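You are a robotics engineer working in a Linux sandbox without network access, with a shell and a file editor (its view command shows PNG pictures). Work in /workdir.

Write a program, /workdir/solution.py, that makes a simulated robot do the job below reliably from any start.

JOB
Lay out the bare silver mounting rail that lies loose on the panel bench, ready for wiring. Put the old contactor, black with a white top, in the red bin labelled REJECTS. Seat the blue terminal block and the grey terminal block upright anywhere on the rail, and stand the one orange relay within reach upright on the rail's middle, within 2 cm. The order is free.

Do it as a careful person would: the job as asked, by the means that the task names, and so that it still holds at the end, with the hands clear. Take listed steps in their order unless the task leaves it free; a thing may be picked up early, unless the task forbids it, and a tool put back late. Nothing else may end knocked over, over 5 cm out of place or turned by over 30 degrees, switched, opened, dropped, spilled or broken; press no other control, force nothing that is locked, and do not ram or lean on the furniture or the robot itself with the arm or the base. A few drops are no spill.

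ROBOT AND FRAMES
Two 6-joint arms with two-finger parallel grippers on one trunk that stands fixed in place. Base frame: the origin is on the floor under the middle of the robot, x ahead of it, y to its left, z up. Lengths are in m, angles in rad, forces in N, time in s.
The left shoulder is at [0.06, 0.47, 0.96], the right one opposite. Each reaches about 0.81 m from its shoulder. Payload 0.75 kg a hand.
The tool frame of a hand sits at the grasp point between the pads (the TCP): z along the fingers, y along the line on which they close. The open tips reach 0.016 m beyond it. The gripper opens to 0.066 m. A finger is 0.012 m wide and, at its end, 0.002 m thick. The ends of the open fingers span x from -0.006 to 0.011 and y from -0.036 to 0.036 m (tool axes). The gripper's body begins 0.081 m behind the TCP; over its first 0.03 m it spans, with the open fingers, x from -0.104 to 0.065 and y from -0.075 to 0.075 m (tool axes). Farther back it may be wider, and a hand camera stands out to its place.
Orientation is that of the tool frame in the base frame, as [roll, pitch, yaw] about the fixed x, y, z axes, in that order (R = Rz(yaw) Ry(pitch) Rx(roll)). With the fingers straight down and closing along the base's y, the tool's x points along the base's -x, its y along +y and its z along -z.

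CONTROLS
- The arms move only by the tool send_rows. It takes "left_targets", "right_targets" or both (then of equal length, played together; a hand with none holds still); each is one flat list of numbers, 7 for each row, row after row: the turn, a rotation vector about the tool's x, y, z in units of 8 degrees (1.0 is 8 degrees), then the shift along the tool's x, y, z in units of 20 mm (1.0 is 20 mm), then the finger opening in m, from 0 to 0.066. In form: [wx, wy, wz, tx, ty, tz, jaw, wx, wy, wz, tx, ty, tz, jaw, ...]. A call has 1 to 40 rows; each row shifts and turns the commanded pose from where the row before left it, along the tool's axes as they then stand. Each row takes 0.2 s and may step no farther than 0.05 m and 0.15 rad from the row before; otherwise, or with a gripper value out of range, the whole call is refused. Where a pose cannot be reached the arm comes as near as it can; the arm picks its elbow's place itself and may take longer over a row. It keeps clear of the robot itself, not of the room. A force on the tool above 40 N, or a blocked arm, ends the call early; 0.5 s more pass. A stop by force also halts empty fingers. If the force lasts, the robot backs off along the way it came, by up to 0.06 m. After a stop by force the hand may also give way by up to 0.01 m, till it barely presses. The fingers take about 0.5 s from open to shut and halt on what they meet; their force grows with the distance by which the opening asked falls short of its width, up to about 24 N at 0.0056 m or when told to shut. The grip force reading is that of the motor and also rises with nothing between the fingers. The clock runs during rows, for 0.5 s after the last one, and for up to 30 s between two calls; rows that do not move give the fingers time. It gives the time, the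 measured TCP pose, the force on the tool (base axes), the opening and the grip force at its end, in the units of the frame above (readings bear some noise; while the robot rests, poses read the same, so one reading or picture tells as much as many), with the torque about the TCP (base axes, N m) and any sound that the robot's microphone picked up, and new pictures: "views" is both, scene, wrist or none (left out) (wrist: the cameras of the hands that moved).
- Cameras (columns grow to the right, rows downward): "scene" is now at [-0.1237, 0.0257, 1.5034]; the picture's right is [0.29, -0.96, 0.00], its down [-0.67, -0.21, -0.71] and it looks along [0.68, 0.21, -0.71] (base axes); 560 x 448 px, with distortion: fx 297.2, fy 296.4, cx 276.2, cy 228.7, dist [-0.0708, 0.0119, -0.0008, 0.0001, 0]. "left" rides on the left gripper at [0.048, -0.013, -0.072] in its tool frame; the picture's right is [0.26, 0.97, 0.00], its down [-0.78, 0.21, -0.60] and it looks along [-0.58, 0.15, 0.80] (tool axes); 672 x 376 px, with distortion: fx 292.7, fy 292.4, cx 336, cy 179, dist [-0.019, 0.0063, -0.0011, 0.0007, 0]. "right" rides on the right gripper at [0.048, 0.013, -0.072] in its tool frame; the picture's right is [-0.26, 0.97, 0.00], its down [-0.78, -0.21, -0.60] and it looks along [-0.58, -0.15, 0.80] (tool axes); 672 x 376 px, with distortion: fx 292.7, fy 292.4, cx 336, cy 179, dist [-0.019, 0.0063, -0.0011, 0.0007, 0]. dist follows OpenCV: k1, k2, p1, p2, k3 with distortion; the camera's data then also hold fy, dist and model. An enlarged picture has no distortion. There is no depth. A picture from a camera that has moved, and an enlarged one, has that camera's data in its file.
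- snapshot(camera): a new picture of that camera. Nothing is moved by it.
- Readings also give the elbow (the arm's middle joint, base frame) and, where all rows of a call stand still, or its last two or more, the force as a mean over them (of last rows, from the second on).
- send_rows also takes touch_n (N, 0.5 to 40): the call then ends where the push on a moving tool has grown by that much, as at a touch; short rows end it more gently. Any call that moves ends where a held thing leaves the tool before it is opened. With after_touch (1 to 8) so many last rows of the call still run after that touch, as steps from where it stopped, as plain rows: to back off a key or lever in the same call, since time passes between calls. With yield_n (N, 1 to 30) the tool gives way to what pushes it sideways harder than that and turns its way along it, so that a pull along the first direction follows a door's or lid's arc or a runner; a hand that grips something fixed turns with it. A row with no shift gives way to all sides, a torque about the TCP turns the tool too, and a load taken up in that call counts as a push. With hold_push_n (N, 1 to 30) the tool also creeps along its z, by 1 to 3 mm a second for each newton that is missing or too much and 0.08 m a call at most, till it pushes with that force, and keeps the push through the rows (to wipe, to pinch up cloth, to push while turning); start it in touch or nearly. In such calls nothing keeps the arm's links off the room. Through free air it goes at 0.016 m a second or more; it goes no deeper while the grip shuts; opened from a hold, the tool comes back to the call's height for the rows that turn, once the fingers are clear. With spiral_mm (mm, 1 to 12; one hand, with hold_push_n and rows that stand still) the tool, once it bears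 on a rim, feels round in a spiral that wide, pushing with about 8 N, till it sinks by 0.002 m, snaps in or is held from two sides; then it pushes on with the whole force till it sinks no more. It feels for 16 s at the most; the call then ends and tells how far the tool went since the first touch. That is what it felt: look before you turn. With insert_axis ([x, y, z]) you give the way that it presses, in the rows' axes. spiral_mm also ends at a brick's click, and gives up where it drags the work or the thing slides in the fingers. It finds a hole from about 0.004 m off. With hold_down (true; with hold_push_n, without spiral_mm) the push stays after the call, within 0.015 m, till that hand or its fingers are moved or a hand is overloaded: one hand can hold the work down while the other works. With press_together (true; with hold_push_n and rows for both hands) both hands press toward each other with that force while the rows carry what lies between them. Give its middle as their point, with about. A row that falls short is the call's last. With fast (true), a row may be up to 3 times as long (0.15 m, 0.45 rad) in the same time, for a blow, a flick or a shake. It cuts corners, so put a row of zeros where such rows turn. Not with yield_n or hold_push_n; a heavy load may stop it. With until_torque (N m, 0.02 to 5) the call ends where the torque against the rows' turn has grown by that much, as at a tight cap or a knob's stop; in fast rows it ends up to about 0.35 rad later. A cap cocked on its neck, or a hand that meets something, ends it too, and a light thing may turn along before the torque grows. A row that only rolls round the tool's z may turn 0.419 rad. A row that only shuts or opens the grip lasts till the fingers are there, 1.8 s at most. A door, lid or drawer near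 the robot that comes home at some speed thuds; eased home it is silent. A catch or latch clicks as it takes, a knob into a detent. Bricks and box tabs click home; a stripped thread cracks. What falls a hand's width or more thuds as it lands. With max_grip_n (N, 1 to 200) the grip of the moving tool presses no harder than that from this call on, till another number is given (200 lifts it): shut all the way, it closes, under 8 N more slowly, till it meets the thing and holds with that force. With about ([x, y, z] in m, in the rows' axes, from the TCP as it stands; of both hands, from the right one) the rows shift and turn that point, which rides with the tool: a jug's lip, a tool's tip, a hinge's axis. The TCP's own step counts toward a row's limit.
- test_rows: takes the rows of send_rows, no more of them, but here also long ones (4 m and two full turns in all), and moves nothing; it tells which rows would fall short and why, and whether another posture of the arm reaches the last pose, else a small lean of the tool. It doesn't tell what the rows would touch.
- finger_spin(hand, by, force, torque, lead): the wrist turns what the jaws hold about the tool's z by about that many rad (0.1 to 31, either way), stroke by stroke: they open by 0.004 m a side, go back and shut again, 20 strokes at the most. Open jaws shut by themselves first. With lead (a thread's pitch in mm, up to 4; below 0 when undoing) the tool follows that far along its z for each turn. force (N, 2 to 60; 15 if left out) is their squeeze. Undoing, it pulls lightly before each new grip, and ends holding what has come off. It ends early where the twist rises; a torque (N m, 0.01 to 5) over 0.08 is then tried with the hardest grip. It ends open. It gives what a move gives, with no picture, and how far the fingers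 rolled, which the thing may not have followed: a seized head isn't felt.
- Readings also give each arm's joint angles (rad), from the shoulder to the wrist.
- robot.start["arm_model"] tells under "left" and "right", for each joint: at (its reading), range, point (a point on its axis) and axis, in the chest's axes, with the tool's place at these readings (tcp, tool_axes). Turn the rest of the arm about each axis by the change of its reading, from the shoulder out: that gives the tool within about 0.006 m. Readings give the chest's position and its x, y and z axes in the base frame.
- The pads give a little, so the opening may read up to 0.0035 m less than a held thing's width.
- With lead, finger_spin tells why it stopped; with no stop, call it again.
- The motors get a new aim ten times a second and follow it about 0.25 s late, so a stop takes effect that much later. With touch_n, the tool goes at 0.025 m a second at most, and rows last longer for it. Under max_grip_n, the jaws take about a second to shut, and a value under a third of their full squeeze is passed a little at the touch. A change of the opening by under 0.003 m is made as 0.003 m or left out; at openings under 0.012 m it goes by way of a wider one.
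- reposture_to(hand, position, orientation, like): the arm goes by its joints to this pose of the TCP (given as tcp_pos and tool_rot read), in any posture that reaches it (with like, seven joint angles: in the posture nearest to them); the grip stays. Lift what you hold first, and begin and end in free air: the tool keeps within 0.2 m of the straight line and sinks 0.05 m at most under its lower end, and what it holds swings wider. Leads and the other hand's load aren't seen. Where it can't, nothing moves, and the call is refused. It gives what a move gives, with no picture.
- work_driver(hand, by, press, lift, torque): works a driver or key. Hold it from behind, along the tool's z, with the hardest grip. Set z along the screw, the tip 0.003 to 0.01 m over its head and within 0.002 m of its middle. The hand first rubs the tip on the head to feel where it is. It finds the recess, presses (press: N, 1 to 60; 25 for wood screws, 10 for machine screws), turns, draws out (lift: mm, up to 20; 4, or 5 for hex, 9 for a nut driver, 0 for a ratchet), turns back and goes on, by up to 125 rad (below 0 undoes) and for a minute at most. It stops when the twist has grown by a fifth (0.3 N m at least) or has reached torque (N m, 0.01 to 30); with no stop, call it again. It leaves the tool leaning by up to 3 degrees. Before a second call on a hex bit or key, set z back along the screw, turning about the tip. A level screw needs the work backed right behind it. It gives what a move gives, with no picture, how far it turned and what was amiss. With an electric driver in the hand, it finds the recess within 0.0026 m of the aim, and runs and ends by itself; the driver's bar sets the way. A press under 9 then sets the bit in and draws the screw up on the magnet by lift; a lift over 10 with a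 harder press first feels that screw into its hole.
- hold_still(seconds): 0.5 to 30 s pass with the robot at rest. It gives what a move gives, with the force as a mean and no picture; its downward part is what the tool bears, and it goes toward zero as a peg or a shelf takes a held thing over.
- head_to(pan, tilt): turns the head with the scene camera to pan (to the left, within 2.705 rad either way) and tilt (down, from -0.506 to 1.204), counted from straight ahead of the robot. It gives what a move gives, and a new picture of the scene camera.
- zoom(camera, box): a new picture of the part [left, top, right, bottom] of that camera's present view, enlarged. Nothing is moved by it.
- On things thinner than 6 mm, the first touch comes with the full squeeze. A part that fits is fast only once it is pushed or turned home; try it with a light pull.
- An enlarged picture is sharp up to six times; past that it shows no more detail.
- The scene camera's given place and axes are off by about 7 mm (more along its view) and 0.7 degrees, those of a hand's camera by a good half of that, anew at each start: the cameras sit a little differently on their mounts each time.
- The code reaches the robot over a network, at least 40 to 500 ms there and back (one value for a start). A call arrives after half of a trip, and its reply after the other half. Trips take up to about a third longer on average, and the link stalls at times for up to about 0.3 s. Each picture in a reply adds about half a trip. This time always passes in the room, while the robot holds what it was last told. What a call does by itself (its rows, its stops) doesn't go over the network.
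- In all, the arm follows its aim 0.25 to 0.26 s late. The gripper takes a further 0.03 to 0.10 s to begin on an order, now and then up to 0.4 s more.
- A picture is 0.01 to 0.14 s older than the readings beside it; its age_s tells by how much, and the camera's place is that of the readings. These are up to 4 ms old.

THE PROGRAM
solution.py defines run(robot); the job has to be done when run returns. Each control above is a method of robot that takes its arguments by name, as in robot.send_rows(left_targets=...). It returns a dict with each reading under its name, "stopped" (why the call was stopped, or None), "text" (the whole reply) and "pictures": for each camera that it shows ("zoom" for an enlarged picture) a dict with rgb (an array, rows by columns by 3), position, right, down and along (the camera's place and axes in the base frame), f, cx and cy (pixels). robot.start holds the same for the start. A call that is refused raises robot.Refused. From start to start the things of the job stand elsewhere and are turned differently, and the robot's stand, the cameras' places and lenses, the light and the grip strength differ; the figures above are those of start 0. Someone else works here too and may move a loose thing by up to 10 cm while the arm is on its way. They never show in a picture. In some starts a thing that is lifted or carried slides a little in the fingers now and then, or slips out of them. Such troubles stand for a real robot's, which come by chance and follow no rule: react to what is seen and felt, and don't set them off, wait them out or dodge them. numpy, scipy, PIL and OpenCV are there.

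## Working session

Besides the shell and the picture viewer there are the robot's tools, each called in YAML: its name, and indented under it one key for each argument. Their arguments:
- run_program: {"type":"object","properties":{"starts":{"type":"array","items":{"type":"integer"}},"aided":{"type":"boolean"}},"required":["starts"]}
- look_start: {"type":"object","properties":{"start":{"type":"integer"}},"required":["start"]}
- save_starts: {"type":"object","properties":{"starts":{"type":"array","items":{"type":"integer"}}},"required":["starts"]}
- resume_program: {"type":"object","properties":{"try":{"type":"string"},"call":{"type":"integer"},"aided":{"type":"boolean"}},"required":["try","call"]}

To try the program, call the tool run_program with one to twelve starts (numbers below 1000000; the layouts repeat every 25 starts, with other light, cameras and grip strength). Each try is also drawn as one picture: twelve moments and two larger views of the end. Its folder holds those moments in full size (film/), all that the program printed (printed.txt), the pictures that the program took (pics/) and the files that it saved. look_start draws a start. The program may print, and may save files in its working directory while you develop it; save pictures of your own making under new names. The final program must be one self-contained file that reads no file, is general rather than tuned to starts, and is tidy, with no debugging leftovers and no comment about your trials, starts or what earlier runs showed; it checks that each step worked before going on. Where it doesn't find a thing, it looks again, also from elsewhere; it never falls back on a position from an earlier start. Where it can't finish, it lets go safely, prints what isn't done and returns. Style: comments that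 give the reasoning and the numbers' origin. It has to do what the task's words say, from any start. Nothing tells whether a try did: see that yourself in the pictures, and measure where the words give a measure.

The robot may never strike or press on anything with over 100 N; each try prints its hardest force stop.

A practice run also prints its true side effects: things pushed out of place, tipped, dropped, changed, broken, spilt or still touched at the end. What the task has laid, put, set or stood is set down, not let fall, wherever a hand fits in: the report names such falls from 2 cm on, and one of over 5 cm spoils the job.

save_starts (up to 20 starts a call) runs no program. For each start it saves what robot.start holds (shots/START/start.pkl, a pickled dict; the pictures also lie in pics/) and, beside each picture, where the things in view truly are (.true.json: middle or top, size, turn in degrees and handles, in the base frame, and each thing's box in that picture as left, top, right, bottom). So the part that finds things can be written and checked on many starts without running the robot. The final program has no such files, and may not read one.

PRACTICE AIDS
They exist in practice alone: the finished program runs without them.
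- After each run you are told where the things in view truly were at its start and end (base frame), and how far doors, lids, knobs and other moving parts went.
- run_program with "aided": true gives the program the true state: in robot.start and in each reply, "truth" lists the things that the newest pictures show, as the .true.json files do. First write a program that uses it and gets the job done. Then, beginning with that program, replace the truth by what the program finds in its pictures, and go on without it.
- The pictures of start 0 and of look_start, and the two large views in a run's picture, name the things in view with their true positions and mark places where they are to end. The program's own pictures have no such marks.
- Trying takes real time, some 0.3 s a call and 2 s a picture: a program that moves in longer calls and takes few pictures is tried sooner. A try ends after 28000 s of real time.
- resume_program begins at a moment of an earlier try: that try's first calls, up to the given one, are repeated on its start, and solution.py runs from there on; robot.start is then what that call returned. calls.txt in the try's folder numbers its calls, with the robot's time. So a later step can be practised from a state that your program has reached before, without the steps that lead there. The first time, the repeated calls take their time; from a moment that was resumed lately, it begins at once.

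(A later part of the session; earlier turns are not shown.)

```bash
cd /workdir && cat src/4_hand.py
```

```text
# ---------------------------------------------------------------- arms and hands

UPPER_ARM, FOREARM, WRIST_TO_TCP = 0.306, 0.300, 0.2       # from the robot's arm model
FULL_REACH = 0.597       # shoulder to wrist, just short of a straight elbow
EASY_REACH = 0.57        # not exceeded on the way; beyond it the force reading grows fast (see stairs)
MOST_BEND = 2.1          # of the wrist, whose end is at 2.2
OPEN = 0.066
NARROWEST_HOLD = 0.009   # fingers that read less hold nothing: the thinnest part is 16 mm
CARRY_STEP, FREE_STEP, FINE_STEP = 0.02, 0.03, 0.008        # longest shift in one row
HIGH = 1.08              # at this height the hand passes over everything, however it leans
FEWEST_POINTS = 14       # of outline (one every 4 pixels), for a thing to serve as a landmark
TRAVEL_GAP = 0.035       # kept from all things on the way; more than the map's and arms' errors

# The soft joints stick: each moves only while its command leads it by enough. For the arm's swing,
# shoulder and elbow, these are first guesses of the leads at which they move backward and forward;
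# every move measures them anew. The shoulder bears most, and its band spans 30 mm at the tool.
BREAKAWAY = np.array([[-0.003, -0.045, -0.014], [0.003, -0.002, 0.004]])
WIDEST_BAND = np.array([0.014, 0.07, 0.026])
MOST_LEAD = np.array([0.04, 0.11, 0.05])
TAKE_UP = np.array([0.006, 0.014, 0.008])       # change of lead in one row; fits the row's 0.05 m
SAG = {"contactor": np.array([[0, 0.02, 0.008], [0, 0.008, 0.004]])}    # shift under its 4 N; the rest are light
STRETCHED = 1.05         # elbow angle (wrist 0.525 m out) below which friction alone may read over 30 N


class Slipped(Exception):
    """The held thing has left the fingers, so there is no use in trying the step again."""


def skin(xs, ys, zs):
    """Points on the surface of a box, at most 18 mm apart."""
    grid = np.array(box(*(np.linspace(low, high, int((high - low) / 0.018) + 2) for low, high in (xs, ys, zs))))
    return grid[((grid == grid.min(0)) | (grid == grid.max(0))).any(1)]


# The gripper in the tool frame, from the given spans and from pictures of it: housing, side bracket,
# wrist, and the camera (wide enough for either hand's).
HAND_BODY = np.concatenate([
    skin(both(0.025), both(0.08), (-0.11, -0.075)),
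    skin((-0.115, -0.06), both(0.025), (-0.145, -0.095)),
    skin((-0.06, 0.025), both(0.03), (-0.17, -0.12)),
    skin((0.042, 0.066), both(0.025), (-0.092, -0.068))])


def hand_gaps(tools, opening, obstacles):
    """For a stack of tool poses, the least room about the fingers and about the gripper's body."""
    fingers = carry(tools, np.concatenate([
        np.linspace(*solid.reshape(2, -1, 3)[:, :4], 3).reshape(-1, 3) for solid in finger_shape(opening).solids]))
    body = carry(tools, HAND_BODY)
    # Height is known best, so fingertips may come closer to the bench than to a thing. The body's
    # points are sparse and its size is less sure, hence its 8 mm of allowance.
    return (np.minimum(obstacles.gap(fingers), 3 * (fingers[..., 2] - BENCH_Z - 0.0015)).min(1),
            np.minimum(obstacles.gap(body), body[..., 2] - BENCH_Z).min(1) - 0.008)


def backed(tools, distance):
    """Tool poses drawn back along the fingers."""
    return tools @ pose_of((0, 0, -distance))


def along(path, places):
    """Poses at fractional indices of a path."""
    index = np.minimum(places.astype(int), len(path) - 2)
    hops, shares = inv(path[index]) @ path[index + 1], (places - index)[:, None]
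    hops[:, :3, :3], hops[:, :3, 3] = turn(shares * turn_vector(hops)), shares * hops[:, :3, 3]
    return path[index] @ hops


def spread(lengths, shares):
    """The fractional indices at which a path with hops of these lengths has run these shares."""
    marks = np.concatenate([[0], np.cumsum(lengths + 1e-9)])
    return np.interp(shares * marks[-1], marks, np.arange(len(marks)))


def paced(path, step):
    """Poses a row apart along a path, from its start on, setting off and arriving gently."""
    hops = inv(path[:-1]) @ path[1:]
    # A turn of 0.11 rad counts as one step, which keeps within the 0.15 rad allowed.
    lengths = np.maximum(norm(hops[:, :3, 3], axis=1) / step, norm(turn_vector(hops), axis=1) / 0.11)
    count = int(lengths.sum()) + 3
    speeds = np.minimum(np.minimum(np.arange(count + 1), count + 1 - np.arange(count + 1)) / 3, 1)
    return along(path, spread(lengths, np.cumsum(speeds) / speeds.sum()))


class Hand:
    """One arm. Its poses are those of the real hand in the bench's map, not the readings."""

    def __init__(self, robot, side, bench):
        self.robot, self.side, self.bench = robot, side, bench
        self.shoulder = SHOULDERS[side]
        sign = np.sign(self.shoulder[1])
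        # Parked, the arm is out of the scene camera's way; the gate leads there round the shoulder.
        self.gate = pose_of((0.38, 0.47 * sign, 1.14), FINGERS_DOWN)
        self.parking = pose_of((0.2, 0.77 * sign, 1.14), tool_axes(65 * DEG * sign, 0))
        self.error = np.eye(4)       # from reading to map, in axes that turn with the arm
        self.opening = OPEN
        self.held = None             # name of the thing in the fingers
        self.grip = None             # its pose in the tool frame
        self.breakaway = BREAKAWAY.copy()
        self.note(robot.start)
        self.mount = inv(self.reading) @ View(robot.start["pictures"][side]).pose
        self.anchor()

    def note(self, reply):
        self.reading = pose_of(reply[f"{self.side}_tcp_pos"],
                               Rotation.from_euler("xyz", reply[f"{self.side}_tool_rot"]).as_matrix())
        self.width = reply[f"{self.side}_width"]
        self.joints = reply[f"{self.side}_joint angles"]

    # ------------------------------------------------------------ readings, map and reach

    def arm_frames(self, tools):
        """Frames at the TCP whose x points away from the shoulder; the arm's sag is steady in them."""
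        outward = np.arctan2(tools[..., 1, 3] - self.shoulder[1], tools[..., 0, 3] - self.shoulder[0])
        frames = tools.copy()
        frames[..., :3, :3] = turn(outward[..., None] * UP)
        return frames

    @property
    def pose(self):
        frame = self.arm_frames(self.reading)
        return frame @ self.error @ inv(frame) @ self.reading

    def readings_for(self, tools):
        """The inverse of pose. The frames depend on the answer, so it takes a few rounds."""
        readings = tools
        for _ in range(3):
            frames = self.arm_frames(readings)
            readings = frames @ inv(self.error) @ inv(frames) @ tools
        return readings

    def wrist_of(self, tools):
        """From the shoulder to the wrist, as the readings will have it."""
        return backed(self.readings_for(tools), WRIST_TO_TCP)[..., :3, 3] - self.shoulder

    def within_reach(self, tools, reach=FULL_REACH):
        """The poses, each drawn level toward the shoulder as far as it takes to reach it."""
        wrist = self.wrist_of(tools)
        most = np.sqrt(np.maximum(np.minimum(reach, FULL_REACH) ** 2 - wrist[..., 2] ** 2, 0))[..., None]
        tools = tools.copy()
        tools[..., :2, 3] -= wrist[..., :2] * np.maximum(1 - most / norm(wrist[..., :2], axis=-1, keepdims=True), 0)
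        return tools

    def raised(self, pose, height):
        """The pose at least this high. An arm that is stretched already swings up and stretches no more."""
        return self.within_reach(shifted(pose, max(height - pose[2, 3], 0) * UP),
                                 max(norm(self.wrist_of(pose)), EASY_REACH))

    def arm_angles(self, readings):
        """Swing to the left, and downward pitch of shoulder and elbow, for poses as they are read."""
        x, y, z = np.moveaxis(backed(readings, WRIST_TO_TCP)[..., :3, 3] - self.shoulder, -1, 0)
        cosine = (x * x + y * y + z * z - UPPER_ARM ** 2 - FOREARM ** 2) / (2 * UPPER_ARM * FOREARM)
        elbow = np.arccos(np.clip(cosine, -1, 1))
        rise = np.arctan2(z, np.hypot(x, y)) + np.arctan2(FOREARM * np.sin(elbow), UPPER_ARM + FOREARM * np.cos(elbow))
        return np.stack([np.arctan2(y, x), -rise, elbow], -1)

    def forearm(self, swing, shoulder, elbow):
        """The frame at the wrist whose x lies along the forearm."""
        return (pose_of(self.shoulder, turn(swing * UP) @ turn((0, shoulder, 0)))
                @ pose_of((UPPER_ARM, 0, 0), turn((0, elbow, 0))) @ pose_of((FOREARM, 0, 0)))

    def wrist_angles(self, tools):
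        """Roll, bend and spin of the wrist for a stack of poses."""
        readings = self.readings_for(tools)
        swing, shoulder, elbow = self.arm_angles(readings).T
        forearms = Rotation.from_euler("ZY", np.column_stack([swing, shoulder + elbow]))
        return (forearms.inv() * Rotation.from_matrix(readings[:, :3, :3] @ turn((0, -np.pi / 2, 0)))).as_euler("XYX").T

    def wrist_allows(self, tools):
        """Whether each pose is short of the joints' ends (3.05 and 2.2 rad) and of a straight wrist."""
        roll, bend, spin = np.abs(self.wrist_angles(tools))
        return (roll < 2.2) & (bend > 0.2) & (bend < MOST_BEND) & (spin < 2.9)

    def glide(self, start, end):
        """Close poses from start to end, within reach and never through the wrist's dead angle.

        Where the wrist cannot swing the leaning hand round, the fingers point more nearly down midway.
        """
        ends = np.array([start, end])
        angles = Rotation.from_matrix(ends[:, :3, :3] @ FINGERS_DOWN).as_euler("ZYX") * (1, -1, 1)
        about = self.arm_angles(ends)[:, 0] - self.wrist_angles(ends)[2]
        angles[:, 0] = about + wrap(angles[:, 0] - about)
        count = int(max(norm((end - start)[:3, 3]) / 0.01, np.abs(angles[1] - angles[0]).max() / 0.05)) + 2
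        midway = np.minimum(3 * (0.5 - np.abs(np.linspace(-0.5, 0.5, count))), 1)
        reach = np.maximum(np.linspace(*norm(self.wrist_of(ends), axis=1), count), EASY_REACH)
        for easing in (0, 0.5, 1):
            eased = np.linspace(*angles, count) * (1 - easing * midway[:, None] * (0, 1, 1))
            path = self.within_reach(np.array([pose_of(place, tool_axes(*three)) for place, three in
                                               zip(np.linspace(*ends[:, :3, 3], count), eased)]), reach)
            if self.wrist_allows(path).all() or not self.wrist_allows(ends).all():
                break
        return path

    def stairs(self, path, rise):
        """Split a path of readings into legs that the stretched arm can follow.

        When shoulder and elbow move in opposite senses, their friction adds up in the force reading,
        and a nearly straight arm magnifies it past the 40 N at which moves stop. So there they take
        turns, the one that lifts going first: the hand strays upward only, by rise at the most.
        """
        angles = self.arm_angles(path)
        _, shoulder, elbow = np.diff(angles, axis=0).T
        stretched = np.flatnonzero(np.minimum(angles[:-1, 2], angles[1:, 2]) < STRETCHED)
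        if np.abs(elbow * (shoulder * elbow < 0))[stretched].sum() < 0.005:
            return [path]
        first, last = stretched[0], stretched[-1] + 1
        lifts = (FOREARM * np.maximum(np.abs(elbow), 2 * np.abs(shoulder)))[first:last]
        landings = first + spread(lifts, np.linspace(0, 1, int(lifts.sum() / rise) + 2))
        legs, half = [path[:first + 1]], max(last - first, 4)
        for stair in zip(landings, landings[1:]):
            piece = along(path, np.linspace(*stair, 2 * half + 1))
            angles = self.arm_angles(piece)
            change = angles[-1, 1:] - angles[0, 1:]
            angles[:, 1:] = angles[0, 1:] + change * np.clip(np.linspace(0, 2, len(piece))[:, None] - (change > 0), 0, 1)
            piece[:, :3, 3] = [self.forearm(*three)[:3, 3] for three in angles] + WRIST_TO_TCP * piece[:, :3, 2]
            legs += [piece[:half + 1], piece[half:]]
        return [leg for leg in legs + [path[last:]] if len(leg) > 1]

    def led(self, reading, lead):
        """The pose with swing, shoulder and elbow turned on by lead, and the wrist kept off its end."""
        angles = self.arm_angles(reading)
        hand = inv(self.forearm(*angles)) @ reading
        excess = max(np.arccos(np.clip(hand[0, 2], -1, 1)) - MOST_BEND, 0)
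        eased = pose_of(axes=turn(excess / np.sin(MOST_BEND + excess) * np.cross(hand[:3, 2], (1, 0, 0))))
        return self.forearm(*angles + lead) @ eased @ hand

    @property
    def lead(self):
        return wrap(self.arm_angles(self.command) - self.arm_angles(self.reading))

    # ------------------------------------------------------------ moving

    def anchor(self):
        """Rows count from the commanded pose, which no reading tells. So command one that holds the arm still."""
        self.command = self.led(self.reading, self.breakaway.mean(0))
        try:
            self.note(self.robot.reposture_to(
                hand=self.side, position=self.command[:3, 3].tolist(), like=list(self.joints),
                orientation=Rotation.from_matrix(self.command[:3, :3]).as_euler("xyz").tolist()))
        except self.robot.Refused:
            self.command = self.reading        # off by the joints' give at most, which the moves learn

    def send(self, commands, **options):
        """Play commanded poses, one a row; returns the last reply."""
        for first in range(0, len(commands), 40):              # the most rows in a call
            poses = np.array([self.command, *commands[first:first + 40]])
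            hops = inv(poses[:-1]) @ poses[1:]
            rows = np.column_stack([turn_vector(hops) / (8 * DEG), hops[:, :3, 3] / 0.02, [self.opening] * len(hops)])
            try:
                reply = self.robot.send_rows(**{f"{self.side}_targets": rows.ravel().tolist()}, **options)
            except self.robot.Refused as refusal:
                raise Trouble(f"the {self.side} arm refused a move ({refusal})") from refusal
            self.note(reply)
            # A row out of reach ends the call too. The joints' give accounts for 0.07 m at the most.
            cut_short = (reply["stopped"] or "out of reach" in reply["text"]
                         or norm((poses[-1] - self.reading)[:3, 3]) > 0.09)
            self.command = poses[-1]
            if cut_short:
                self.anchor()
            if self.held and self.width < NARROWEST_HOLD:
                raise Slipped(f"the {self.held} slipped out")
            if cut_short:
                raise Trouble(f"the {self.side} arm {'was stopped' if reply['stopped'] else 'fell short'}")
        return reply

    def follow(self, legs, step, touching=False):
        """Go along legs of close readings, leading each joint by what it takes to move it its way."""
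        lead = wanted = self.lead
        wrist_lead = inv(self.led(self.reading, lead)) @ self.command       # small, and simply kept
        commands, joints = [], np.arange(3)
        last_ways, turned_at = np.zeros(3), np.full(3, np.inf)
        for leg in legs:
            poses = paced(leg, step)
            angles = self.arm_angles(poses)
            for index, pose in enumerate(poses):
                ahead = angles[index:] - angles[index]
                ahead[np.abs(ahead) < 0.0015] = 0              # under a millimetre is no reason to reverse
                ways = np.sign(ahead[(ahead != 0).argmax(0), joints])
                wanted = np.where(ways, self.breakaway[(ways > 0).astype(int), joints], wanted)
                if angles[index, 2] < STRETCHED and ways[1] != ways[2]:
                    # The joint that waits leans the same way as the other, which makes the force read
                    # least. The shoulder stays within its band. Beside a lifting shoulder, which bears
                    # most, the elbow is led past its band's unsure edge, by 3 mm at the hand.
                    idle, busy = (2, 1) if abs(ahead[:, 1]).max() > abs(ahead[:, 2]).max() else (1, 2)
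                    ways[idle] = 0
                    wanted[idle] = np.interp(ways[busy] * idle / 2, (-1, 1), self.breakaway[:, idle])
                    wanted[2] -= 0.01 * (ways[1] < 0)
                turned_at = np.where(ways * last_ways < 0, angles[index], turned_at)
                last_ways = np.where(ways, ways, last_ways)
                while True:
                    change = np.clip(wanted - lead, -TAKE_UP, TAKE_UP)
                    # The elbow crosses its narrow band at once, so it waits for the shoulder to get half way.
                    short_of_half = np.sign(change[1]) * (self.breakaway[:, 1].mean() - lead[1] - change[1]) > 0.004
                    if angles[index, 2] < STRETCHED and change[1] * change[2] > 1e-9 and short_of_half:
                        change[2] = 0
                    lead = lead + change
                    commands.append(self.led(pose, lead) @ wrist_lead)
                    # At a leg's ends the hand waits for the whole take-up.
                    if 0 < index < len(poses) - 1 or np.allclose(lead, wanted):
                        break
        reply = self.send(commands)
        if not touching:
            self.learn(last_ways, self.lead - lead, np.abs(angles[-1] - turned_at))
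        return reply

    def learn(self, ways, misses, runs):
        """Correct the breakaway leads by what each joint missed its last run by."""
        # After a short last run, a joint may be ahead merely because it trailed in the run before.
        for joint in np.flatnonzero((ways != 0) & (ways * misses > -runs)):
            edges, way = self.breakaway[:, joint], int(ways[joint] > 0)
            edges[way] += misses[joint]
            edges[1 - way] = edges[way] - ways[joint] * np.clip(edges[1] - edges[0], 0, WIDEST_BAND[joint])
        self.breakaway = np.clip(self.breakaway, -MOST_LEAD, MOST_LEAD)

    def go(self, *poses, step=None, touching=False):
        step = step or (CARRY_STEP if self.held else FREE_STEP)
        stops = [self.pose, *poses]
        paths = [self.readings_for(self.glide(a, b)) for a, b in zip(stops, stops[1:])
                 if a is stops[0] or not np.allclose(a, b)]
        paths[0][0] = self.reading
        return self.follow([leg for path in paths for leg in self.stairs(path, 1.5 * step)], step, touching)

    def is_at(self, pose, slack):
        """Whether the hand is within slack (along the base's x, y, z) and 2 degrees of a pose."""
        return norm((self.pose - pose)[:3, 3] / slack) < 1 and angle_between(self.pose, pose) < 2 * DEG

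    def home_in(self, pose, slack):
        """Go to a pose and make up for what the soft joints miss it by: 2 mm a move, at best."""
        for _ in range(4):
            if self.is_at(pose, slack):
                break
            # Once the wrist is right, it is left alone.
            right = angle_between(self.pose, pose) < 1.5 * DEG
            self.go(pose_of(pose[:3, 3], self.pose[:3, :3]) if right else pose, step=FINE_STEP)

    def gaps(self, tools, obstacles):
        """The least room about the hand and what it holds, for a stack of poses."""
        gaps = np.minimum(*hand_gaps(tools, round(self.width, 3), obstacles))
        if self.held:
            load = carry(tools @ self.grip, SHAPES[self.held].frame)
            gaps = np.minimum(gaps, np.minimum(obstacles.gap(load), load[..., 2] - BENCH_Z).min(1))
        return gaps

    def lifted_clear(self, pose, gap):
        """The pose, raised till there is this much room about the hand."""
        poses = np.array([self.raised(pose, pose[2, 3] + rise) for rise in np.arange(0, 0.2, 0.005)])
        return poses[np.argmax(np.minimum(self.gaps(poses, self.bench.obstacles()), gap))]

    def travel(self, pose):
        """Up, across and down to a pose, no higher than it takes to keep clear."""
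        obstacles, start = self.bench.obstacles(), self.pose
        ends = np.array([start, pose])
        end_gaps = self.gaps(ends, obstacles)
        for height in np.linspace(min(ends[:, 2, 3].min(), HIGH), HIGH + 0.05, 25):
            over = [self.raised(end, height) for end in ends]
            across = self.glide(*over)
            # Near either end the room may shrink to what there is at that end.
            wanted = end_gaps + 0.4 * norm(across[:, None, :3, 3] - ends[:, :3, 3], axis=2) - 0.003
            if (self.gaps(across, obstacles) >= np.minimum(wanted.min(1), TRAVEL_GAP)).all():
                break
        self.go(*over, pose)

    def withdraw(self):
        """Back out along the fingers and upward, till the readings show that it has happened."""
        start = self.pose
        for _ in range(3):
            self.go(shifted(backed(start, 0.01 if self.held else 0.035), 0.02 * UP), step=FINE_STEP)
            if (self.pose - start)[2, 3] > 0.016:
                break

    def is_parked(self):
        return norm((self.reading - self.parking)[:3, 3]) < 0.08

    def come_out(self, pose):
        """Travel to a pose over the bench; from the parking place, by the gate and from above."""
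        if self.is_parked():
            self.go(self.gate, self.raised(pose, HIGH), pose)
        else:
            self.travel(pose)

    def park(self):
        if not self.is_parked():
            start = self.pose
            by_gate = [self.gate] if abs(start[1, 3]) < 0.55 or start[2, 3] < HIGH else []
            self.go(self.raised(start, HIGH), *by_gate, self.parking)

    def hold(self, name, grip=None):
        """Note what is in the fingers from now on (None for nothing)."""
        self.breakaway = self.breakaway + SAG.get(self.held, 0) - SAG.get(name, 0)
        self.held, self.grip = name, grip

    def set_fingers(self, opening):
        self.opening = opening
        self.send([self.command] * 4)

    # ------------------------------------------------------------ seeing

    def picture(self):
        """A new picture of the hand camera, with the camera's pose in the tool frame."""
        view = View(self.send([self.command], views="wrist")["pictures"][self.side], close=True)
        view.pose = self.mount
        return view

    def calibrate(self):
        """The camera sits some millimetres off its given place: find it by the open fingers."""
        view = self.picture()
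        fingers = [(finger_shape(round(self.width, 4)), np.eye(4))]
        fit(view, fingers, {"camera": free_play(0.004, 0.001)}, (30, 20, 10, 6, 3))
        if agreement(view, fingers, 0)[0] > LIKELY:
            self.mount = view.pose

    def find_grip(self, view):
        """Fit the held thing in the tool frame, since it may have slid; returns the agreement."""
        shape, to_tool = SHAPES[self.held], inv(self.pose)
        others = [(finger_shape(round(self.width, 4)), np.eye(4))]
        others += [(other, to_tool @ pose) for other, pose in things_of(self.bench.poses)]
        # Flat between the pads, it can shift along them and swing about their axis, but little else.
        play = np.array([0.006, 0.002, 0.006, 0.02, 0.15, 0.02])
        best = refine(view, self.held, self.grip, others, play, (14, 8, 5, 3, 3))
        unmoved = best[0]
        if unmoved < 0.88:
            # Try it swung, and nearer or farther; its shift across the picture is sought for each.
            middle, axes = middle_of(self.held, self.grip) * (1, 0, 1), levelled(self.grip, (0, 1, 0))
            away, guesses = (middle - view.pose[:3, 3]) * (1, 0, 1), []
            for swing in np.arange(-45, 46, 9) * DEG:
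                for share in (-0.1, 0, 0.1, 0.2):
                    guess = pose_of(middle + share * away, turn((0, swing, 0)) @ axes) @ pose_of(-shape.middle)
                    line = outline(view, [(shape, guess)] + others[:1], 0)
                    if line is not None:
                        guesses.append((*best_shift(view, line, 80, 4), guess))
            for shift, _, guess in sorted(guesses, key=lambda guess: -guess[1])[:6]:
                guess = fit(view, [(shape, guess)] + others, {0: play}, (), [0], shift=shift)[0][1]
                found = refine(view, self.held, guess, others, play, (16, 10, 6, 3, 3))
                if found[0] > max(best[0], unmoved + 0.08) and abs(middle_of(self.held, found[1])[1]) < 0.003:
                    best = found
        if best[0] > LIKELY - 0.1:
            self.grip = best[1]
        return best[0]

    def look(self, focus=None, far=False, strict=False, least=LIKELY):
        """Find the hand in the map by its camera, chiefly by the focus; returns the view if that worked.

        From afar the estimate may be off by 40 mm and 6 degrees (the errors of the scene camera and
        of the arm together); after a first look, by a few millimetres. It is trouble if the focus is
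        not where the map has it, or, when strict, any other thing near it. With no focus in view,
        the thing that shows best stands in for it.
        """
        view = self.picture()
        if self.held:
            self.find_grip(view)
        names, guess = list(self.bench.poses), self.pose
        first = things_of(self.bench.poses) + [(finger_shape(round(self.width, 4)), guess)]
        if self.held:
            first.append((SHAPES[self.held], guess @ self.grip))
        riding, pivot = range(len(names), len(first)), guess[:3, 3]
        view.pose = guess @ self.mount
        lines = [outline(view, first, k) for k in range(len(names))]
        counts = {name: len(line.points) for name, line in zip(names, lines) if line}
        if max(counts.values(), default=0) < FEWEST_POINTS:
            return None
        chief = names.index(focus if counts.get(focus, 0) >= FEWEST_POINTS else max(counts, key=counts.get))
        depth = np.median(view.project(carry(first[chief][1], lines[chief].points))[1])
        radius = int(view.focal[0] * (0.045 if far else 0.015) / depth)
        shifts = [None]
        shifts.insert(0 if far else 1, best_shift(view, lines[chief], radius, 2 + radius // 40)[0])
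        camera_play = {"camera": free_play(0.012, 0.04) if far else free_play(0.004, 0.012)}
        play = {**camera_play, **{k: level_play(0.002, 0.03) for k in range(len(names))}}
        fits = []
        for shift in shifts:
            view.pose, things = guess @ self.mount, first
            if shift is not None:
                things = fit(view, things, camera_play, (12,), [chief], riding, pivot, shift)
            things = fit(view, things, play, (20, 12, 8, 5, 3, 3)[0 if far else 1:], None, riding, pivot)
            matches = {name: agreement(view, things, k) for k, name in enumerate(names)}
            scores = {name: score for name, (score, count) in matches.items()
                      if count >= (FEWEST_POINTS // 2 if name == names[chief] else 2 * FEWEST_POINTS)}
            fits.append((scores.get(names[chief], 0) + np.mean([*scores.values()] or [0]), scores, things, view.pose))
            if fits[-1][0] > 2 * SURE:
                break
        _, scores, things, view.pose = max(fits, key=lambda found: found[0])
        if scores.get(names[chief], 0) < least:
            if names[chief] == focus:
                raise Trouble(f"the {focus} is not where it was")
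            return None
        for name, score in scores.items():
            if strict and score < 0.3 and norm(self.bench.poses[name][:3, 3] - pivot) < 0.25:
                raise Trouble(f"the {name} is not where it was")
        frame = self.arm_frames(self.reading)
        self.error = inv(frame) @ view.pose @ inv(self.mount) @ inv(self.reading) @ frame
        self.bench.poses.update({name: things[names.index(name)][1] for name in scores if scores[name] > LIKELY})
        return view
```

```bash
cd /workdir && cat src/5_plan.py
```

```text
# ---------------------------------------------------------------- planning
# A cost of about 1 is a slight drawback; inf rules a choice out.

PAD_X = 0.003            # the pads' middle, along the tool's x
FINGER_ROOM = 0.024      # the fingers open this much wider than the thing
HOPELESS = 60            # stands in for inf where a later move may yet open a way
BY_WAY_COST = 14         # for setting a thing down on the way and taking it anew
MAX_LEAN = 66 * DEG      # of the fingers, from straight down; the camera's clearance often allows less

# tool: its pose in the thing's frame. skew: how far the closing fingers are to turn the thing first.
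Grasp = namedtuple("Grasp", "tool width cost skew", defaults=(0, 0))

# Where a part can be gripped: the axis along which the fingers close, the point between them, the
# width there, and a cost. A block's ends leave only 5 mm of room a side; its top and shoulders
# give a little more reach. The contactor hangs best from high up, unless it lies on its side.
BLOCK_GRIPS = [(1, (0, 0, 0.025), 0.016, 0), (0, (0, 0, 0.016), 0.056, 5), (1, (0, 0, 0.034), 0.016, 2),
               (1, (0.015, 0, 0.029), 0.016, 4), (1, (-0.015, 0, 0.029), 0.016, 4)]
GRIPS = {
    "blue block": BLOCK_GRIPS, "grey block": BLOCK_GRIPS,
    "relay": [(axis, (0, 0, height), 0.035, cost) for axis in (0, 1) for height, cost in ((0.03, 0), (0.04, 2))],
    "contactor": [(0, (0, 0, 0.058), 0.044, 0), (1, (0, 0, 0.066), 0.041, 1), (0, (0, 0, 0.038), 0.044, 1)],
}


@lru_cache(maxsize=None)
def grasps_for(name):
    """Each grip from all round its axis, and with the pads' middle or (costlier) their very tips."""
    grasps = []
    for axis, point, width, cost in GRIPS[name]:
        # Only something thin turns readily between closing fingers.
        skews = (0, 15, -15, 30, -30) if width < 0.02 and point[0] == 0 else (0,)
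        for heading in np.array([0, np.pi]) + (np.pi / 2 if axis == 0 else 0):
            for tilt in np.arange(-180, 180, 7.5) * DEG:
                for depth, extra in ((0.006, 0), (0.010, 2), (0.014, 8)):
                    tool = pose_of(point, tool_axes(heading, tilt)) @ pose_of((-PAD_X, 0, -depth))
                    grasps += [Grasp(tool, width, cost + extra + abs(skew) / 4, skew * DEG) for skew in skews]
    return grasps


def tool_at(pose, grasp):
    """The tool's pose for taking a thing that stands at pose."""
    return pose_of(pose[:3, 3], turn(grasp.skew * UP) @ pose[:3, :3]) @ grasp.tool


def opening_for(grasp):
    return min(grasp.width + FINGER_ROOM + 0.03 * abs(grasp.skew), OPEN)


def crowding(gap, least, ample):
    return np.where(gap < least, np.inf, 8 * ramp(gap, ample, least) ** 2)


def station_costs(hand, name, poses, grasps, obstacles, taking=False):
    """The cost of having the thing in each grasp (columns) at each of its poses (rows)."""
    if taking:
        tools = np.array([tool_at(pose, grasp) for pose in poses for grasp in grasps])
    else:
        tools = (poses[:, None] @ np.array([grasp.tool for grasp in grasps])).reshape(-1, 4, 4)
    station, which = np.divmod(np.arange(len(tools)), len(grasps))
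    costs = np.full(len(tools), np.inf)
    live = np.flatnonzero((lean_of(tools @ pose_of(axes=FINGERS_DOWN)) < MAX_LEAN) & (np.abs(tools[:, 2, 1]) < 0.35))
    if not len(live):
        return costs.reshape(len(poses), -1)
    tools = tools[live]
    # The arm must also reach the pose from which it comes down: into the bin, from over its wall.
    levels = carry(poses, SHAPES[name].corners)[..., 2].min(1)
    above = backed(tools, 0.015)
    above[:, 2, 3] += np.where(np.abs(levels - BENCH_Z - BIN_FLOOR) < 0.001, 0.075, 0.02)[station[live]]
    reach = np.maximum(norm(hand.wrist_of(tools), axis=1), norm(hand.wrist_of(above), axis=1))
    roll, bend, spin = np.abs(hand.wrist_angles(tools))
    high = tools.copy()
    high[:, 2, 3] = HIGH
    awkward = (bend < 0.35) | (roll > 1.6) | (spin > 2.7) | ~hand.wrist_allows(hand.within_reach(high))
    middles = carry(poses, SHAPES[name].middle[None])[station[live], 0]
    strain = 18 if name in SAG else 9          # a load adds to the stretched arm's friction
    cost = (np.where(reach > FULL_REACH, np.inf, strain * ramp(reach, 0.53, FULL_REACH) ** 2)
            + np.where(awkward, np.inf, 0.5 * spin)
            + 3 * (lean_of(tools @ pose_of(axes=FINGERS_DOWN)) / MAX_LEAN) ** 2
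            + 60 * norm((middles - carry(tools, [(PAD_X, 0, 0.006)])[:, 0])[:, :2], axis=1))    # it would swing
    openings = np.array([opening_for(grasp) for grasp in grasps])[which[live]]
    for opening in np.unique(openings):
        chosen = np.flatnonzero((openings == opening) & np.isfinite(cost))
        for part in np.array_split(chosen, len(chosen) // 1000 + 1) if len(chosen) else ():
            fingers, body = np.min([hand_gaps(backed(tools[part], back), opening, obstacles)
                                    for back in (0, 0.02, 0.04)], axis=0)
            cost[part] += crowding(fingers, 0.003, 0.018) + crowding(body, 0.002, 0.03)
    costs[live] = cost
    return costs.reshape(len(poses), -1)


def room_costs(name, poses, obstacles, least, ample):
    """The cost of how near the thing itself comes to others at each pose."""
    points = carry(poses, SHAPES[name].frame)
    return crowding(obstacles.gap(points, above=points[..., 2].min() + 0.003).min(1), least, ample)


def goals_for(name, bench, axes, obstacles):
    """The poses in which the job wants a thing (now lying with these axes), and their costs."""
    if name == "contactor":
        rests = [(UPRIGHT, 0)] + ([(axes, 4)] if axes[2, 2] < 0.5 else [])
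        choices = [
            (resting(name, turn(yaw * UP) @ rest, x, y, BIN_FLOOR), cost)
            for rest, cost in rests for yaw in np.arange(0, 360, 15) * DEG
            for x in np.linspace(-0.032, 0.032, 5) for y in np.linspace(-0.04, 0.04, 5)]
    elif name == "relay":
        choices = [(pose_of(RAIL_TOP * UP, turn(quarter * np.pi / 2 * UP)), 0) for quarter in range(4)]
    else:
        # Blocks stand across the rail, as they are wired, between the relay's place and an end.
        choices = [
            (pose_of((side * along, 0, RAIL_TOP), turn(facing * np.pi / 2 * UP)), cost)
            for along, cost in ((0.05, 4), (0.06, 1), (0.07, 0), (0.078, 1.5))
            for side in (1, -1) for facing in (1, -1)]
    poses = bench.poses[BASES[name]] @ np.array([pose for pose, _ in choices])
    costs = np.array([cost for _, cost in choices]) + room_costs(name, poses, obstacles, 0.008, 0.025)
    return poses[np.isfinite(costs)], costs[np.isfinite(costs)]


def spots_for(name, bench, axes, obstacles):
    """Poses on free mat, well in from the bench's edge, and their costs. An upended thing is laid flat."""
    free = (distance_to(~bench.top) > 0.05) & IN_REACH & (obstacles.gap(GRID) > 0.045)
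    rests = [(UPRIGHT, 0)] + ([(rest.axes, 10) for rest in RESTS[name][1:-1]] if axes[2, 2] < 0.5 else [])
    choices = [(resting(name, turn(yaw * UP) @ rest, x, y), cost) for x, y, _ in GRID[::12, ::12][free[::12, ::12]]
               for rest, cost in rests for yaw in np.arange(0, 360, 20) * DEG]
    if not choices:
        return np.zeros((0, 4, 4)), np.zeros(0)
    poses = np.array([pose for pose, _ in choices])
    costs = np.array([cost for _, cost in choices]) + room_costs(name, poses, obstacles, 0.02, 0.05)
    return poses[np.isfinite(costs)], costs[np.isfinite(costs)]


Move = namedtuple("Move", "cost hand grasp goal base")     # base: the bin or rail, None for a spot


class Planner:
    """Chooses how to move one thing from where it is: straight to a goal, or to a spot on the way."""

    def __init__(self, name, pose, bench, hands):
        self.name, self.pose, self.bench, self.hands = name, pose, bench, hands
        self.obstacles = bench.obstacles(without=name)
        self.grasps = grasps_for(name)
        self.plain = [grasp for grasp in self.grasps if grasp.cost <= 7 and not grasp.skew]    # enough from a spot
        self.goals = goals_for(name, bench, levelled(pose), self.obstacles)

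    def costs(self, hand, poses, grasps, taking=False):
        return station_costs(hand, self.name, poses, grasps, self.obstacles, taking)

    def best_of(self, starts, poses, pose_costs, base=None):
        """The cheapest move to one of the poses; starts lists (hand, grasps, their costs so far)."""
        best = Move(np.inf, None, None, None, None)
        ways = 4 * norm((poses - self.pose)[:, :2, 3], axis=1)
        for hand, grasps, so_far in starts:
            if len(grasps) and len(poses):
                total = self.costs(hand, poses, grasps) + so_far + (pose_costs + ways)[:, None]
                row, column = np.unravel_index(total.argmin(), total.shape)
                if total[row, column] < best.cost:
                    best = Move(total[row, column], hand, grasps[column], poses[row], base)
        return best

    def onward_costs(self, spots):
        """For each spot, the cost of the best move from there to a goal."""
        goals, goal_costs = self.goals
        if not len(goals):
            return np.full(len(spots), HOPELESS)
        # With no such move, a spot nearer to the goal is still some gain.
        onward = HOPELESS + 40 * norm(spots[:, :2, 3] - goals[:, :2, 3].mean(0), axis=1)
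        for hand in self.hands:
            ends = (self.costs(hand, goals, self.plain) + goal_costs[:, None]).min(0)
            ends += [grasp.cost for grasp in self.plain]
            good = [k for k in np.argsort(ends)[:12] if np.isfinite(ends[k])]
            if good:
                from_spots = self.costs(hand, spots, [self.plain[k] for k in good])
                onward = np.minimum(onward, (from_spots + ends[good]).min(1))
        return onward

    def choose(self, starts):
        direct = self.best_of(starts, *self.goals, BASES[self.name])
        if direct.cost < BY_WAY_COST + 8:
            return direct
        spots, costs = spots_for(self.name, self.bench, levelled(self.pose), self.obstacles)
        if not len(spots):
            return direct
        by_way = self.best_of(starts, spots, costs + BY_WAY_COST + self.onward_costs(spots))
        return by_way if by_way.cost < direct.cost else direct

    def takes(self, failed=()):
        """For each hand, its best grasps and their costs; tool poses like those that failed cost more."""
        starts = []
        for hand in self.hands:
            costs = self.costs(hand, self.pose[None], self.grasps, taking=True)[0]
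            for k in np.flatnonzero(np.isfinite(costs)):
                costs[k] += self.grasps[k].cost + 3 * sum(
                    angle_between(tool_at(self.pose, self.grasps[k]), tool) < 25 * DEG for tool in failed)
            good = [k for k in np.argsort(costs)[:60] if np.isfinite(costs[k])]
            starts.append((hand, [self.grasps[k] for k in good], costs[good]))
        return starts

    def from_bench(self, failed=()):
        """The best move with any hand and grasp."""
        return self.choose(self.takes(failed))

    def in_hand(self, hand):
        """The best move for a thing as the hand now holds it."""
        return self.choose([(hand, [Grasp(inv(hand.grip), hand.width)], 0)])

    def estimate(self):
        """A quick guess, with no search for spots, of the whole cost and of where the thing ends."""
        starts = self.takes()
        direct = self.best_of(starts, *self.goals)
        if direct.cost < BY_WAY_COST + 8:
            return direct.cost, direct.goal
        last = self.best_of([(hand, self.plain, [grasp.cost for grasp in self.plain]) for hand in self.hands], *self.goals)
        if not last.hand:
            return 2 * HOPELESS, self.pose
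        by_way = min(costs.min(initial=HOPELESS) for _, _, costs in starts) + BY_WAY_COST + 4 + last.cost
        return (direct.cost, direct.goal) if direct.cost < by_way else (by_way, last.goal)


def best_order(names, bench, hands):
    """The order that costs least in all: a thing may be in another's way both before and after its move."""
    best = {frozenset(): (0, [], bench.poses)}          # for each set of things done: cost, order and map
    for _ in names:
        before, best = best, {}
        for done, (so_far, order, poses) in before.items():
            imagined = copy(bench)
            imagined.poses = poses
            for name in [name for name in names if name not in done]:
                cost, goal = Planner(name, poses[name], imagined, hands).estimate()
                # Of orders that cost about the same, one that comes earlier is kept.
                if so_far + cost + 0.5 < best.get(done | {name}, [np.inf])[0]:
                    best[done | {name}] = so_far + cost, order + [name], {**poses, name: goal}
    return best[frozenset(names)][1]
```

```bash
cd /workdir && cat src/6_job.py
```

```text
# ---------------------------------------------------------------- the job

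MOST_MOVES = 24          # four things take four to seven; the rest is for mishaps
HOVER = 0.012            # the last look before setting down is from this high
PRESS = 0.003            # aimed this far past a touch, the soft arm bears on it with about 1 N
OVER_ALL = 0.11          # above the bench: over the tallest thing, wherever that may have been put


def persist(move):
    """A move well clear of everything meets nothing; where friction stops it, it is taken up again."""
    for _ in range(5):
        try:
            return move()
        except Trouble as trouble:
            print(f"Going on, though {trouble}.")
    move()


class Job:
    def __init__(self, robot):
        self.bench = Bench(robot)
        self.hands = [Hand(robot, side, self.bench) for side in SHOULDERS]
        self.failed = {name: [] for name in BASES}       # the tool poses of takes that went wrong

    def planner(self, name, pose):
        return Planner(name, pose, self.bench, self.hands)

    def size_up(self, name, hand):
        """The first look at a thing; returns whether it shows.

        The scene camera can mistake how a small part lies. So where it matches poorly, it is sought
        afresh in the hand's picture, which is sharper and from another side.
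        """
        strict = not self.failed[name]
        try:
            return hand.look(name, far=True, strict=strict, least=SURE)
        except Trouble:
            mapped = self.bench.poses.pop(name)
        try:
            view = hand.look(far=True)
            score, pose = self.bench.seek(view, name, mapped[:3, 3]) if view else (0, None)
        finally:
            self.bench.poses[name] = mapped
        if score > SURE and apart(name, pose, mapped) > 0.01:
            self.bench.poses[name], self.bench.seen_close = pose, name
            raise Trouble(f"the {name} is not as it seemed")
        return hand.look(name, far=True, strict=strict)

    def take(self, name, hand, grasp):
        """Close in on a thing in three steps, looking after each, and grip it."""
        def target():
            tool = tool_at(self.bench.poses[name], grasp)
            if norm(hand.within_reach(tool) - tool) > 0.004:
                raise Trouble(f"the {name} is farther than it seemed")
            return tool

        hand.opening = opening_for(grasp)
        # Drawn back and toward the camera's side, the hand has the thing in the picture's middle.
        hand.come_out(hand.lifted_clear(target() @ pose_of((0.025, 0, -0.09)), 0.04))
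        if not self.size_up(name, hand):
            raise Trouble(f"the {name} does not show in the hand's camera")
        hand.travel(backed(target(), 0.045))
        hand.look(name)
        hand.home_in(backed(target(), 0.03), 0.003)
        hand.look(name)
        for _ in range(3):
            hand.home_in(target(), 0.0025)
            hand.look(name)
            if hand.is_at(target(), 0.0035):
                break
        hand.set_fingers(0)
        # The pads give, so the opening reads up to 3.5 mm less than the width.
        if not -0.005 < hand.width - grasp.width < 0.003:
            hand.set_fingers(opening_for(grasp))
            raise Trouble(f"the fingers did not close squarely on the {name}")
        hand.hold(name, inv(grasp.tool))
        del self.bench.poses[name]

    def set_down(self, hand, move, strict=False):
        """Bring the held thing over its goal, line it up by sight and lower it till it bears."""
        name, planned_grip = hand.held, hand.grip
        relative = inv(self.bench.poses[move.base]) @ move.goal if move.base else move.goal

        def target(height):
            goal = self.bench.poses[move.base] @ relative if move.base else relative
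            if angle_between(hand.grip, planned_grip) > 8 * DEG and np.isinf(station_costs(
                    hand, name, goal[None], [Grasp(inv(hand.grip), hand.width)], self.bench.obstacles())).all():
                raise Trouble(f"the {name} has slid too far in the fingers")
            return shifted(goal @ inv(hand.grip), height * UP)

        far = target(0.05) if move.base == "bin" else backed(target(0), 0.05)
        hand.travel(hand.lifted_clear(far, 0.025))
        seen = hand.look(move.base, far=True, strict=strict)
        hand.travel(target(2 * HOVER))
        seen = hand.look(move.base, far=not seen) or seen
        if move.base and not seen:
            raise Trouble(f"the {move.base} does not show in the hand's camera")
        # The relay is no wider than the rail, so 5 mm aside it would miss one of the flanges.
        aside = 0.003 if name == "relay" and move.base else 0.006
        slack = np.array([aside, aside, 0.006])
        for _ in range(4):
            hand.home_in(target(HOVER), 0.75 * slack)
            hand.look(move.base)
            if hand.is_at(target(HOVER), slack):
                self.lower(hand, target, move.base)
                if not move.base or abs(carry(inv(self.bench.poses[move.base]), (hand.pose @ hand.grip)[:3, 3])[1]
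                                        - relative[1, 3]) < aside:
                    return
        raise Trouble(f"the {name} could not be lined up")

    def lower(self, hand, target, base):
        """Lower the held thing till it bears; target(height) is the tool's pose that much above.

        The joints' friction drowns so light a touch in the force reading. So the thing is down when
        the camera shows no gap, or when the hand twice fails to follow.
        """
        halts, gap = 0, HOVER
        for _ in range(10):
            aim = target(min(gap, 0) - PRESS * (1 + halts))
            hand.go(aim, step=0.004, touching=True)
            halts = halts + 1 if (hand.pose - aim)[2, 3] > PRESS * (0.7 + halts) else 0
            seen = hand.look(base)
            gap = (hand.pose - target(0))[2, 3]
            if (seen and base and gap < 0.002) or halts == 2:
                break
        if base and gap > 0.006:
            raise Trouble(f"the {hand.held} does not go down")

    def step_back(self, hand, taken_at):
        """Carry the held thing high over where it was taken, and see what has changed on the bench."""
        ends = [hand.raised(end, BENCH_Z + OVER_ALL + end[2, 3] - lowest_of(hand.held, end @ hand.grip))
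                for end in (hand.pose, taken_at)]
        hand.go(*ends)
        self.bench.glance()

    def put_back(self, hand, taken_at):
        """Lower the held thing where it was taken, with the hand as it was then: that the arm surely reaches."""
        def target(height):
            pose = taken_at @ hand.grip
            return shifted(taken_at, (self.bench.level_under(hand.held, pose) - lowest_of(hand.held, pose) + height) * UP)

        persist(lambda: hand.travel(target(HOVER)))
        persist(lambda: self.lower(hand, target, None))

    def deliver(self, hand, origin):
        """Lift the gripped thing and set it down, planning anew after each trouble; failing that, put it back."""
        taken_at = hand.pose
        for attempt in range(5):
            try:
                if attempt:
                    self.step_back(hand, taken_at)
                else:
                    hand.withdraw()
                hand.find_grip(hand.picture())
                move = self.planner(hand.held, origin).in_hand(hand)
                if not move.hand:
                    break
                return self.set_down(hand, move, strict=not attempt)
            except Trouble as trouble:
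                print(f"Trying again, as {trouble}.")
        self.put_back(hand, taken_at)

    def let_go(self, hand):
        """Open the fingers, and note where the thing should now be for the survey to check."""
        name, pose = hand.held, hand.pose @ hand.grip
        hand.hold(None)
        place = middle_of(name, pose)[:2]
        self.bench.poses[name] = resting(name, levelled(pose), *place, self.bench.level_under(name, pose))
        hand.set_fingers(min(hand.width + FINGER_ROOM, OPEN))

    def move(self, name, move):
        hand, origin = move.hand, self.bench.poses[name]
        try:
            self.take(name, hand, move.grasp)
            self.deliver(hand, origin)
        except (Trouble, Slipped) as trouble:
            print(f"Looking again, as {trouble}.")
            self.failed[name].append(tool_at(origin, move.grasp))
        if hand.held:
            self.let_go(hand)
        persist(hand.withdraw)
        persist(hand.park)

    def look_around(self):
        """Seek what the survey has missed: with the head turned aside, then with each hand from above."""
        bench = self.bench
        for aside in (0.4, -0.4, 0):
            bench.turn_head(bench.pan + aside)
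            bench.update(bench.overview(), bench.missing(), least=SURE)
        for hand in self.hands:
            way = GRID[bench.top & IN_REACH].mean(0) - hand.shoulder
            place = (*(hand.shoulder + 0.4 * way / norm(way))[:2], HIGH)         # an easy reach
            for aside in np.array([-75, 0, 75]) * DEG:
                if bench.missing():
                    persist(lambda: hand.come_out(pose_of(place, tool_axes(np.arctan2(way[1], way[0]) + aside, 0))))
                    view = hand.look(far=True)
                    if view:
                        bench.update(view, bench.missing())
            persist(hand.park)

    def next_move(self):
        poses = self.bench.poses
        names = [name for name in BASES if name in poses and BASES[name] in poses and not self.bench.is_done(name)]
        for name in best_order(names, self.bench, self.hands):
            move = self.planner(name, poses[name]).from_bench(self.failed[name])
            if move.hand:
                return name, move
        return None, None

    def do(self):
        for hand in self.hands:
            persist(hand.park)
            hand.calibrate()
        self.bench.aim()
        for moves_left in reversed(range(MOST_MOVES + 1)):
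            self.bench.survey()
            if self.bench.missing():
                self.look_around()
            name, move = self.next_move()
            if not name or not moves_left:
                break
            self.move(name, move)

    def report(self):
        undone = [name for name in BASES if not self.bench.is_done(name)]
        for name in self.bench.missing():
            print(f"The {name} was not found.")
        for name in undone:
            print(f"Not done: the {name} is not {'in' if BASES[name] == 'bin' else 'on'} the {BASES[name]}.")
        if not undone:
            print("Done: the contactor is in the bin, and the relay and both blocks stand on the rail.")


def run(robot):
    job = Job(robot)
    try:
        job.do()
    except (Trouble, robot.Refused) as trouble:
        print(f"Giving up, as {trouble}.")
    job.report()
```

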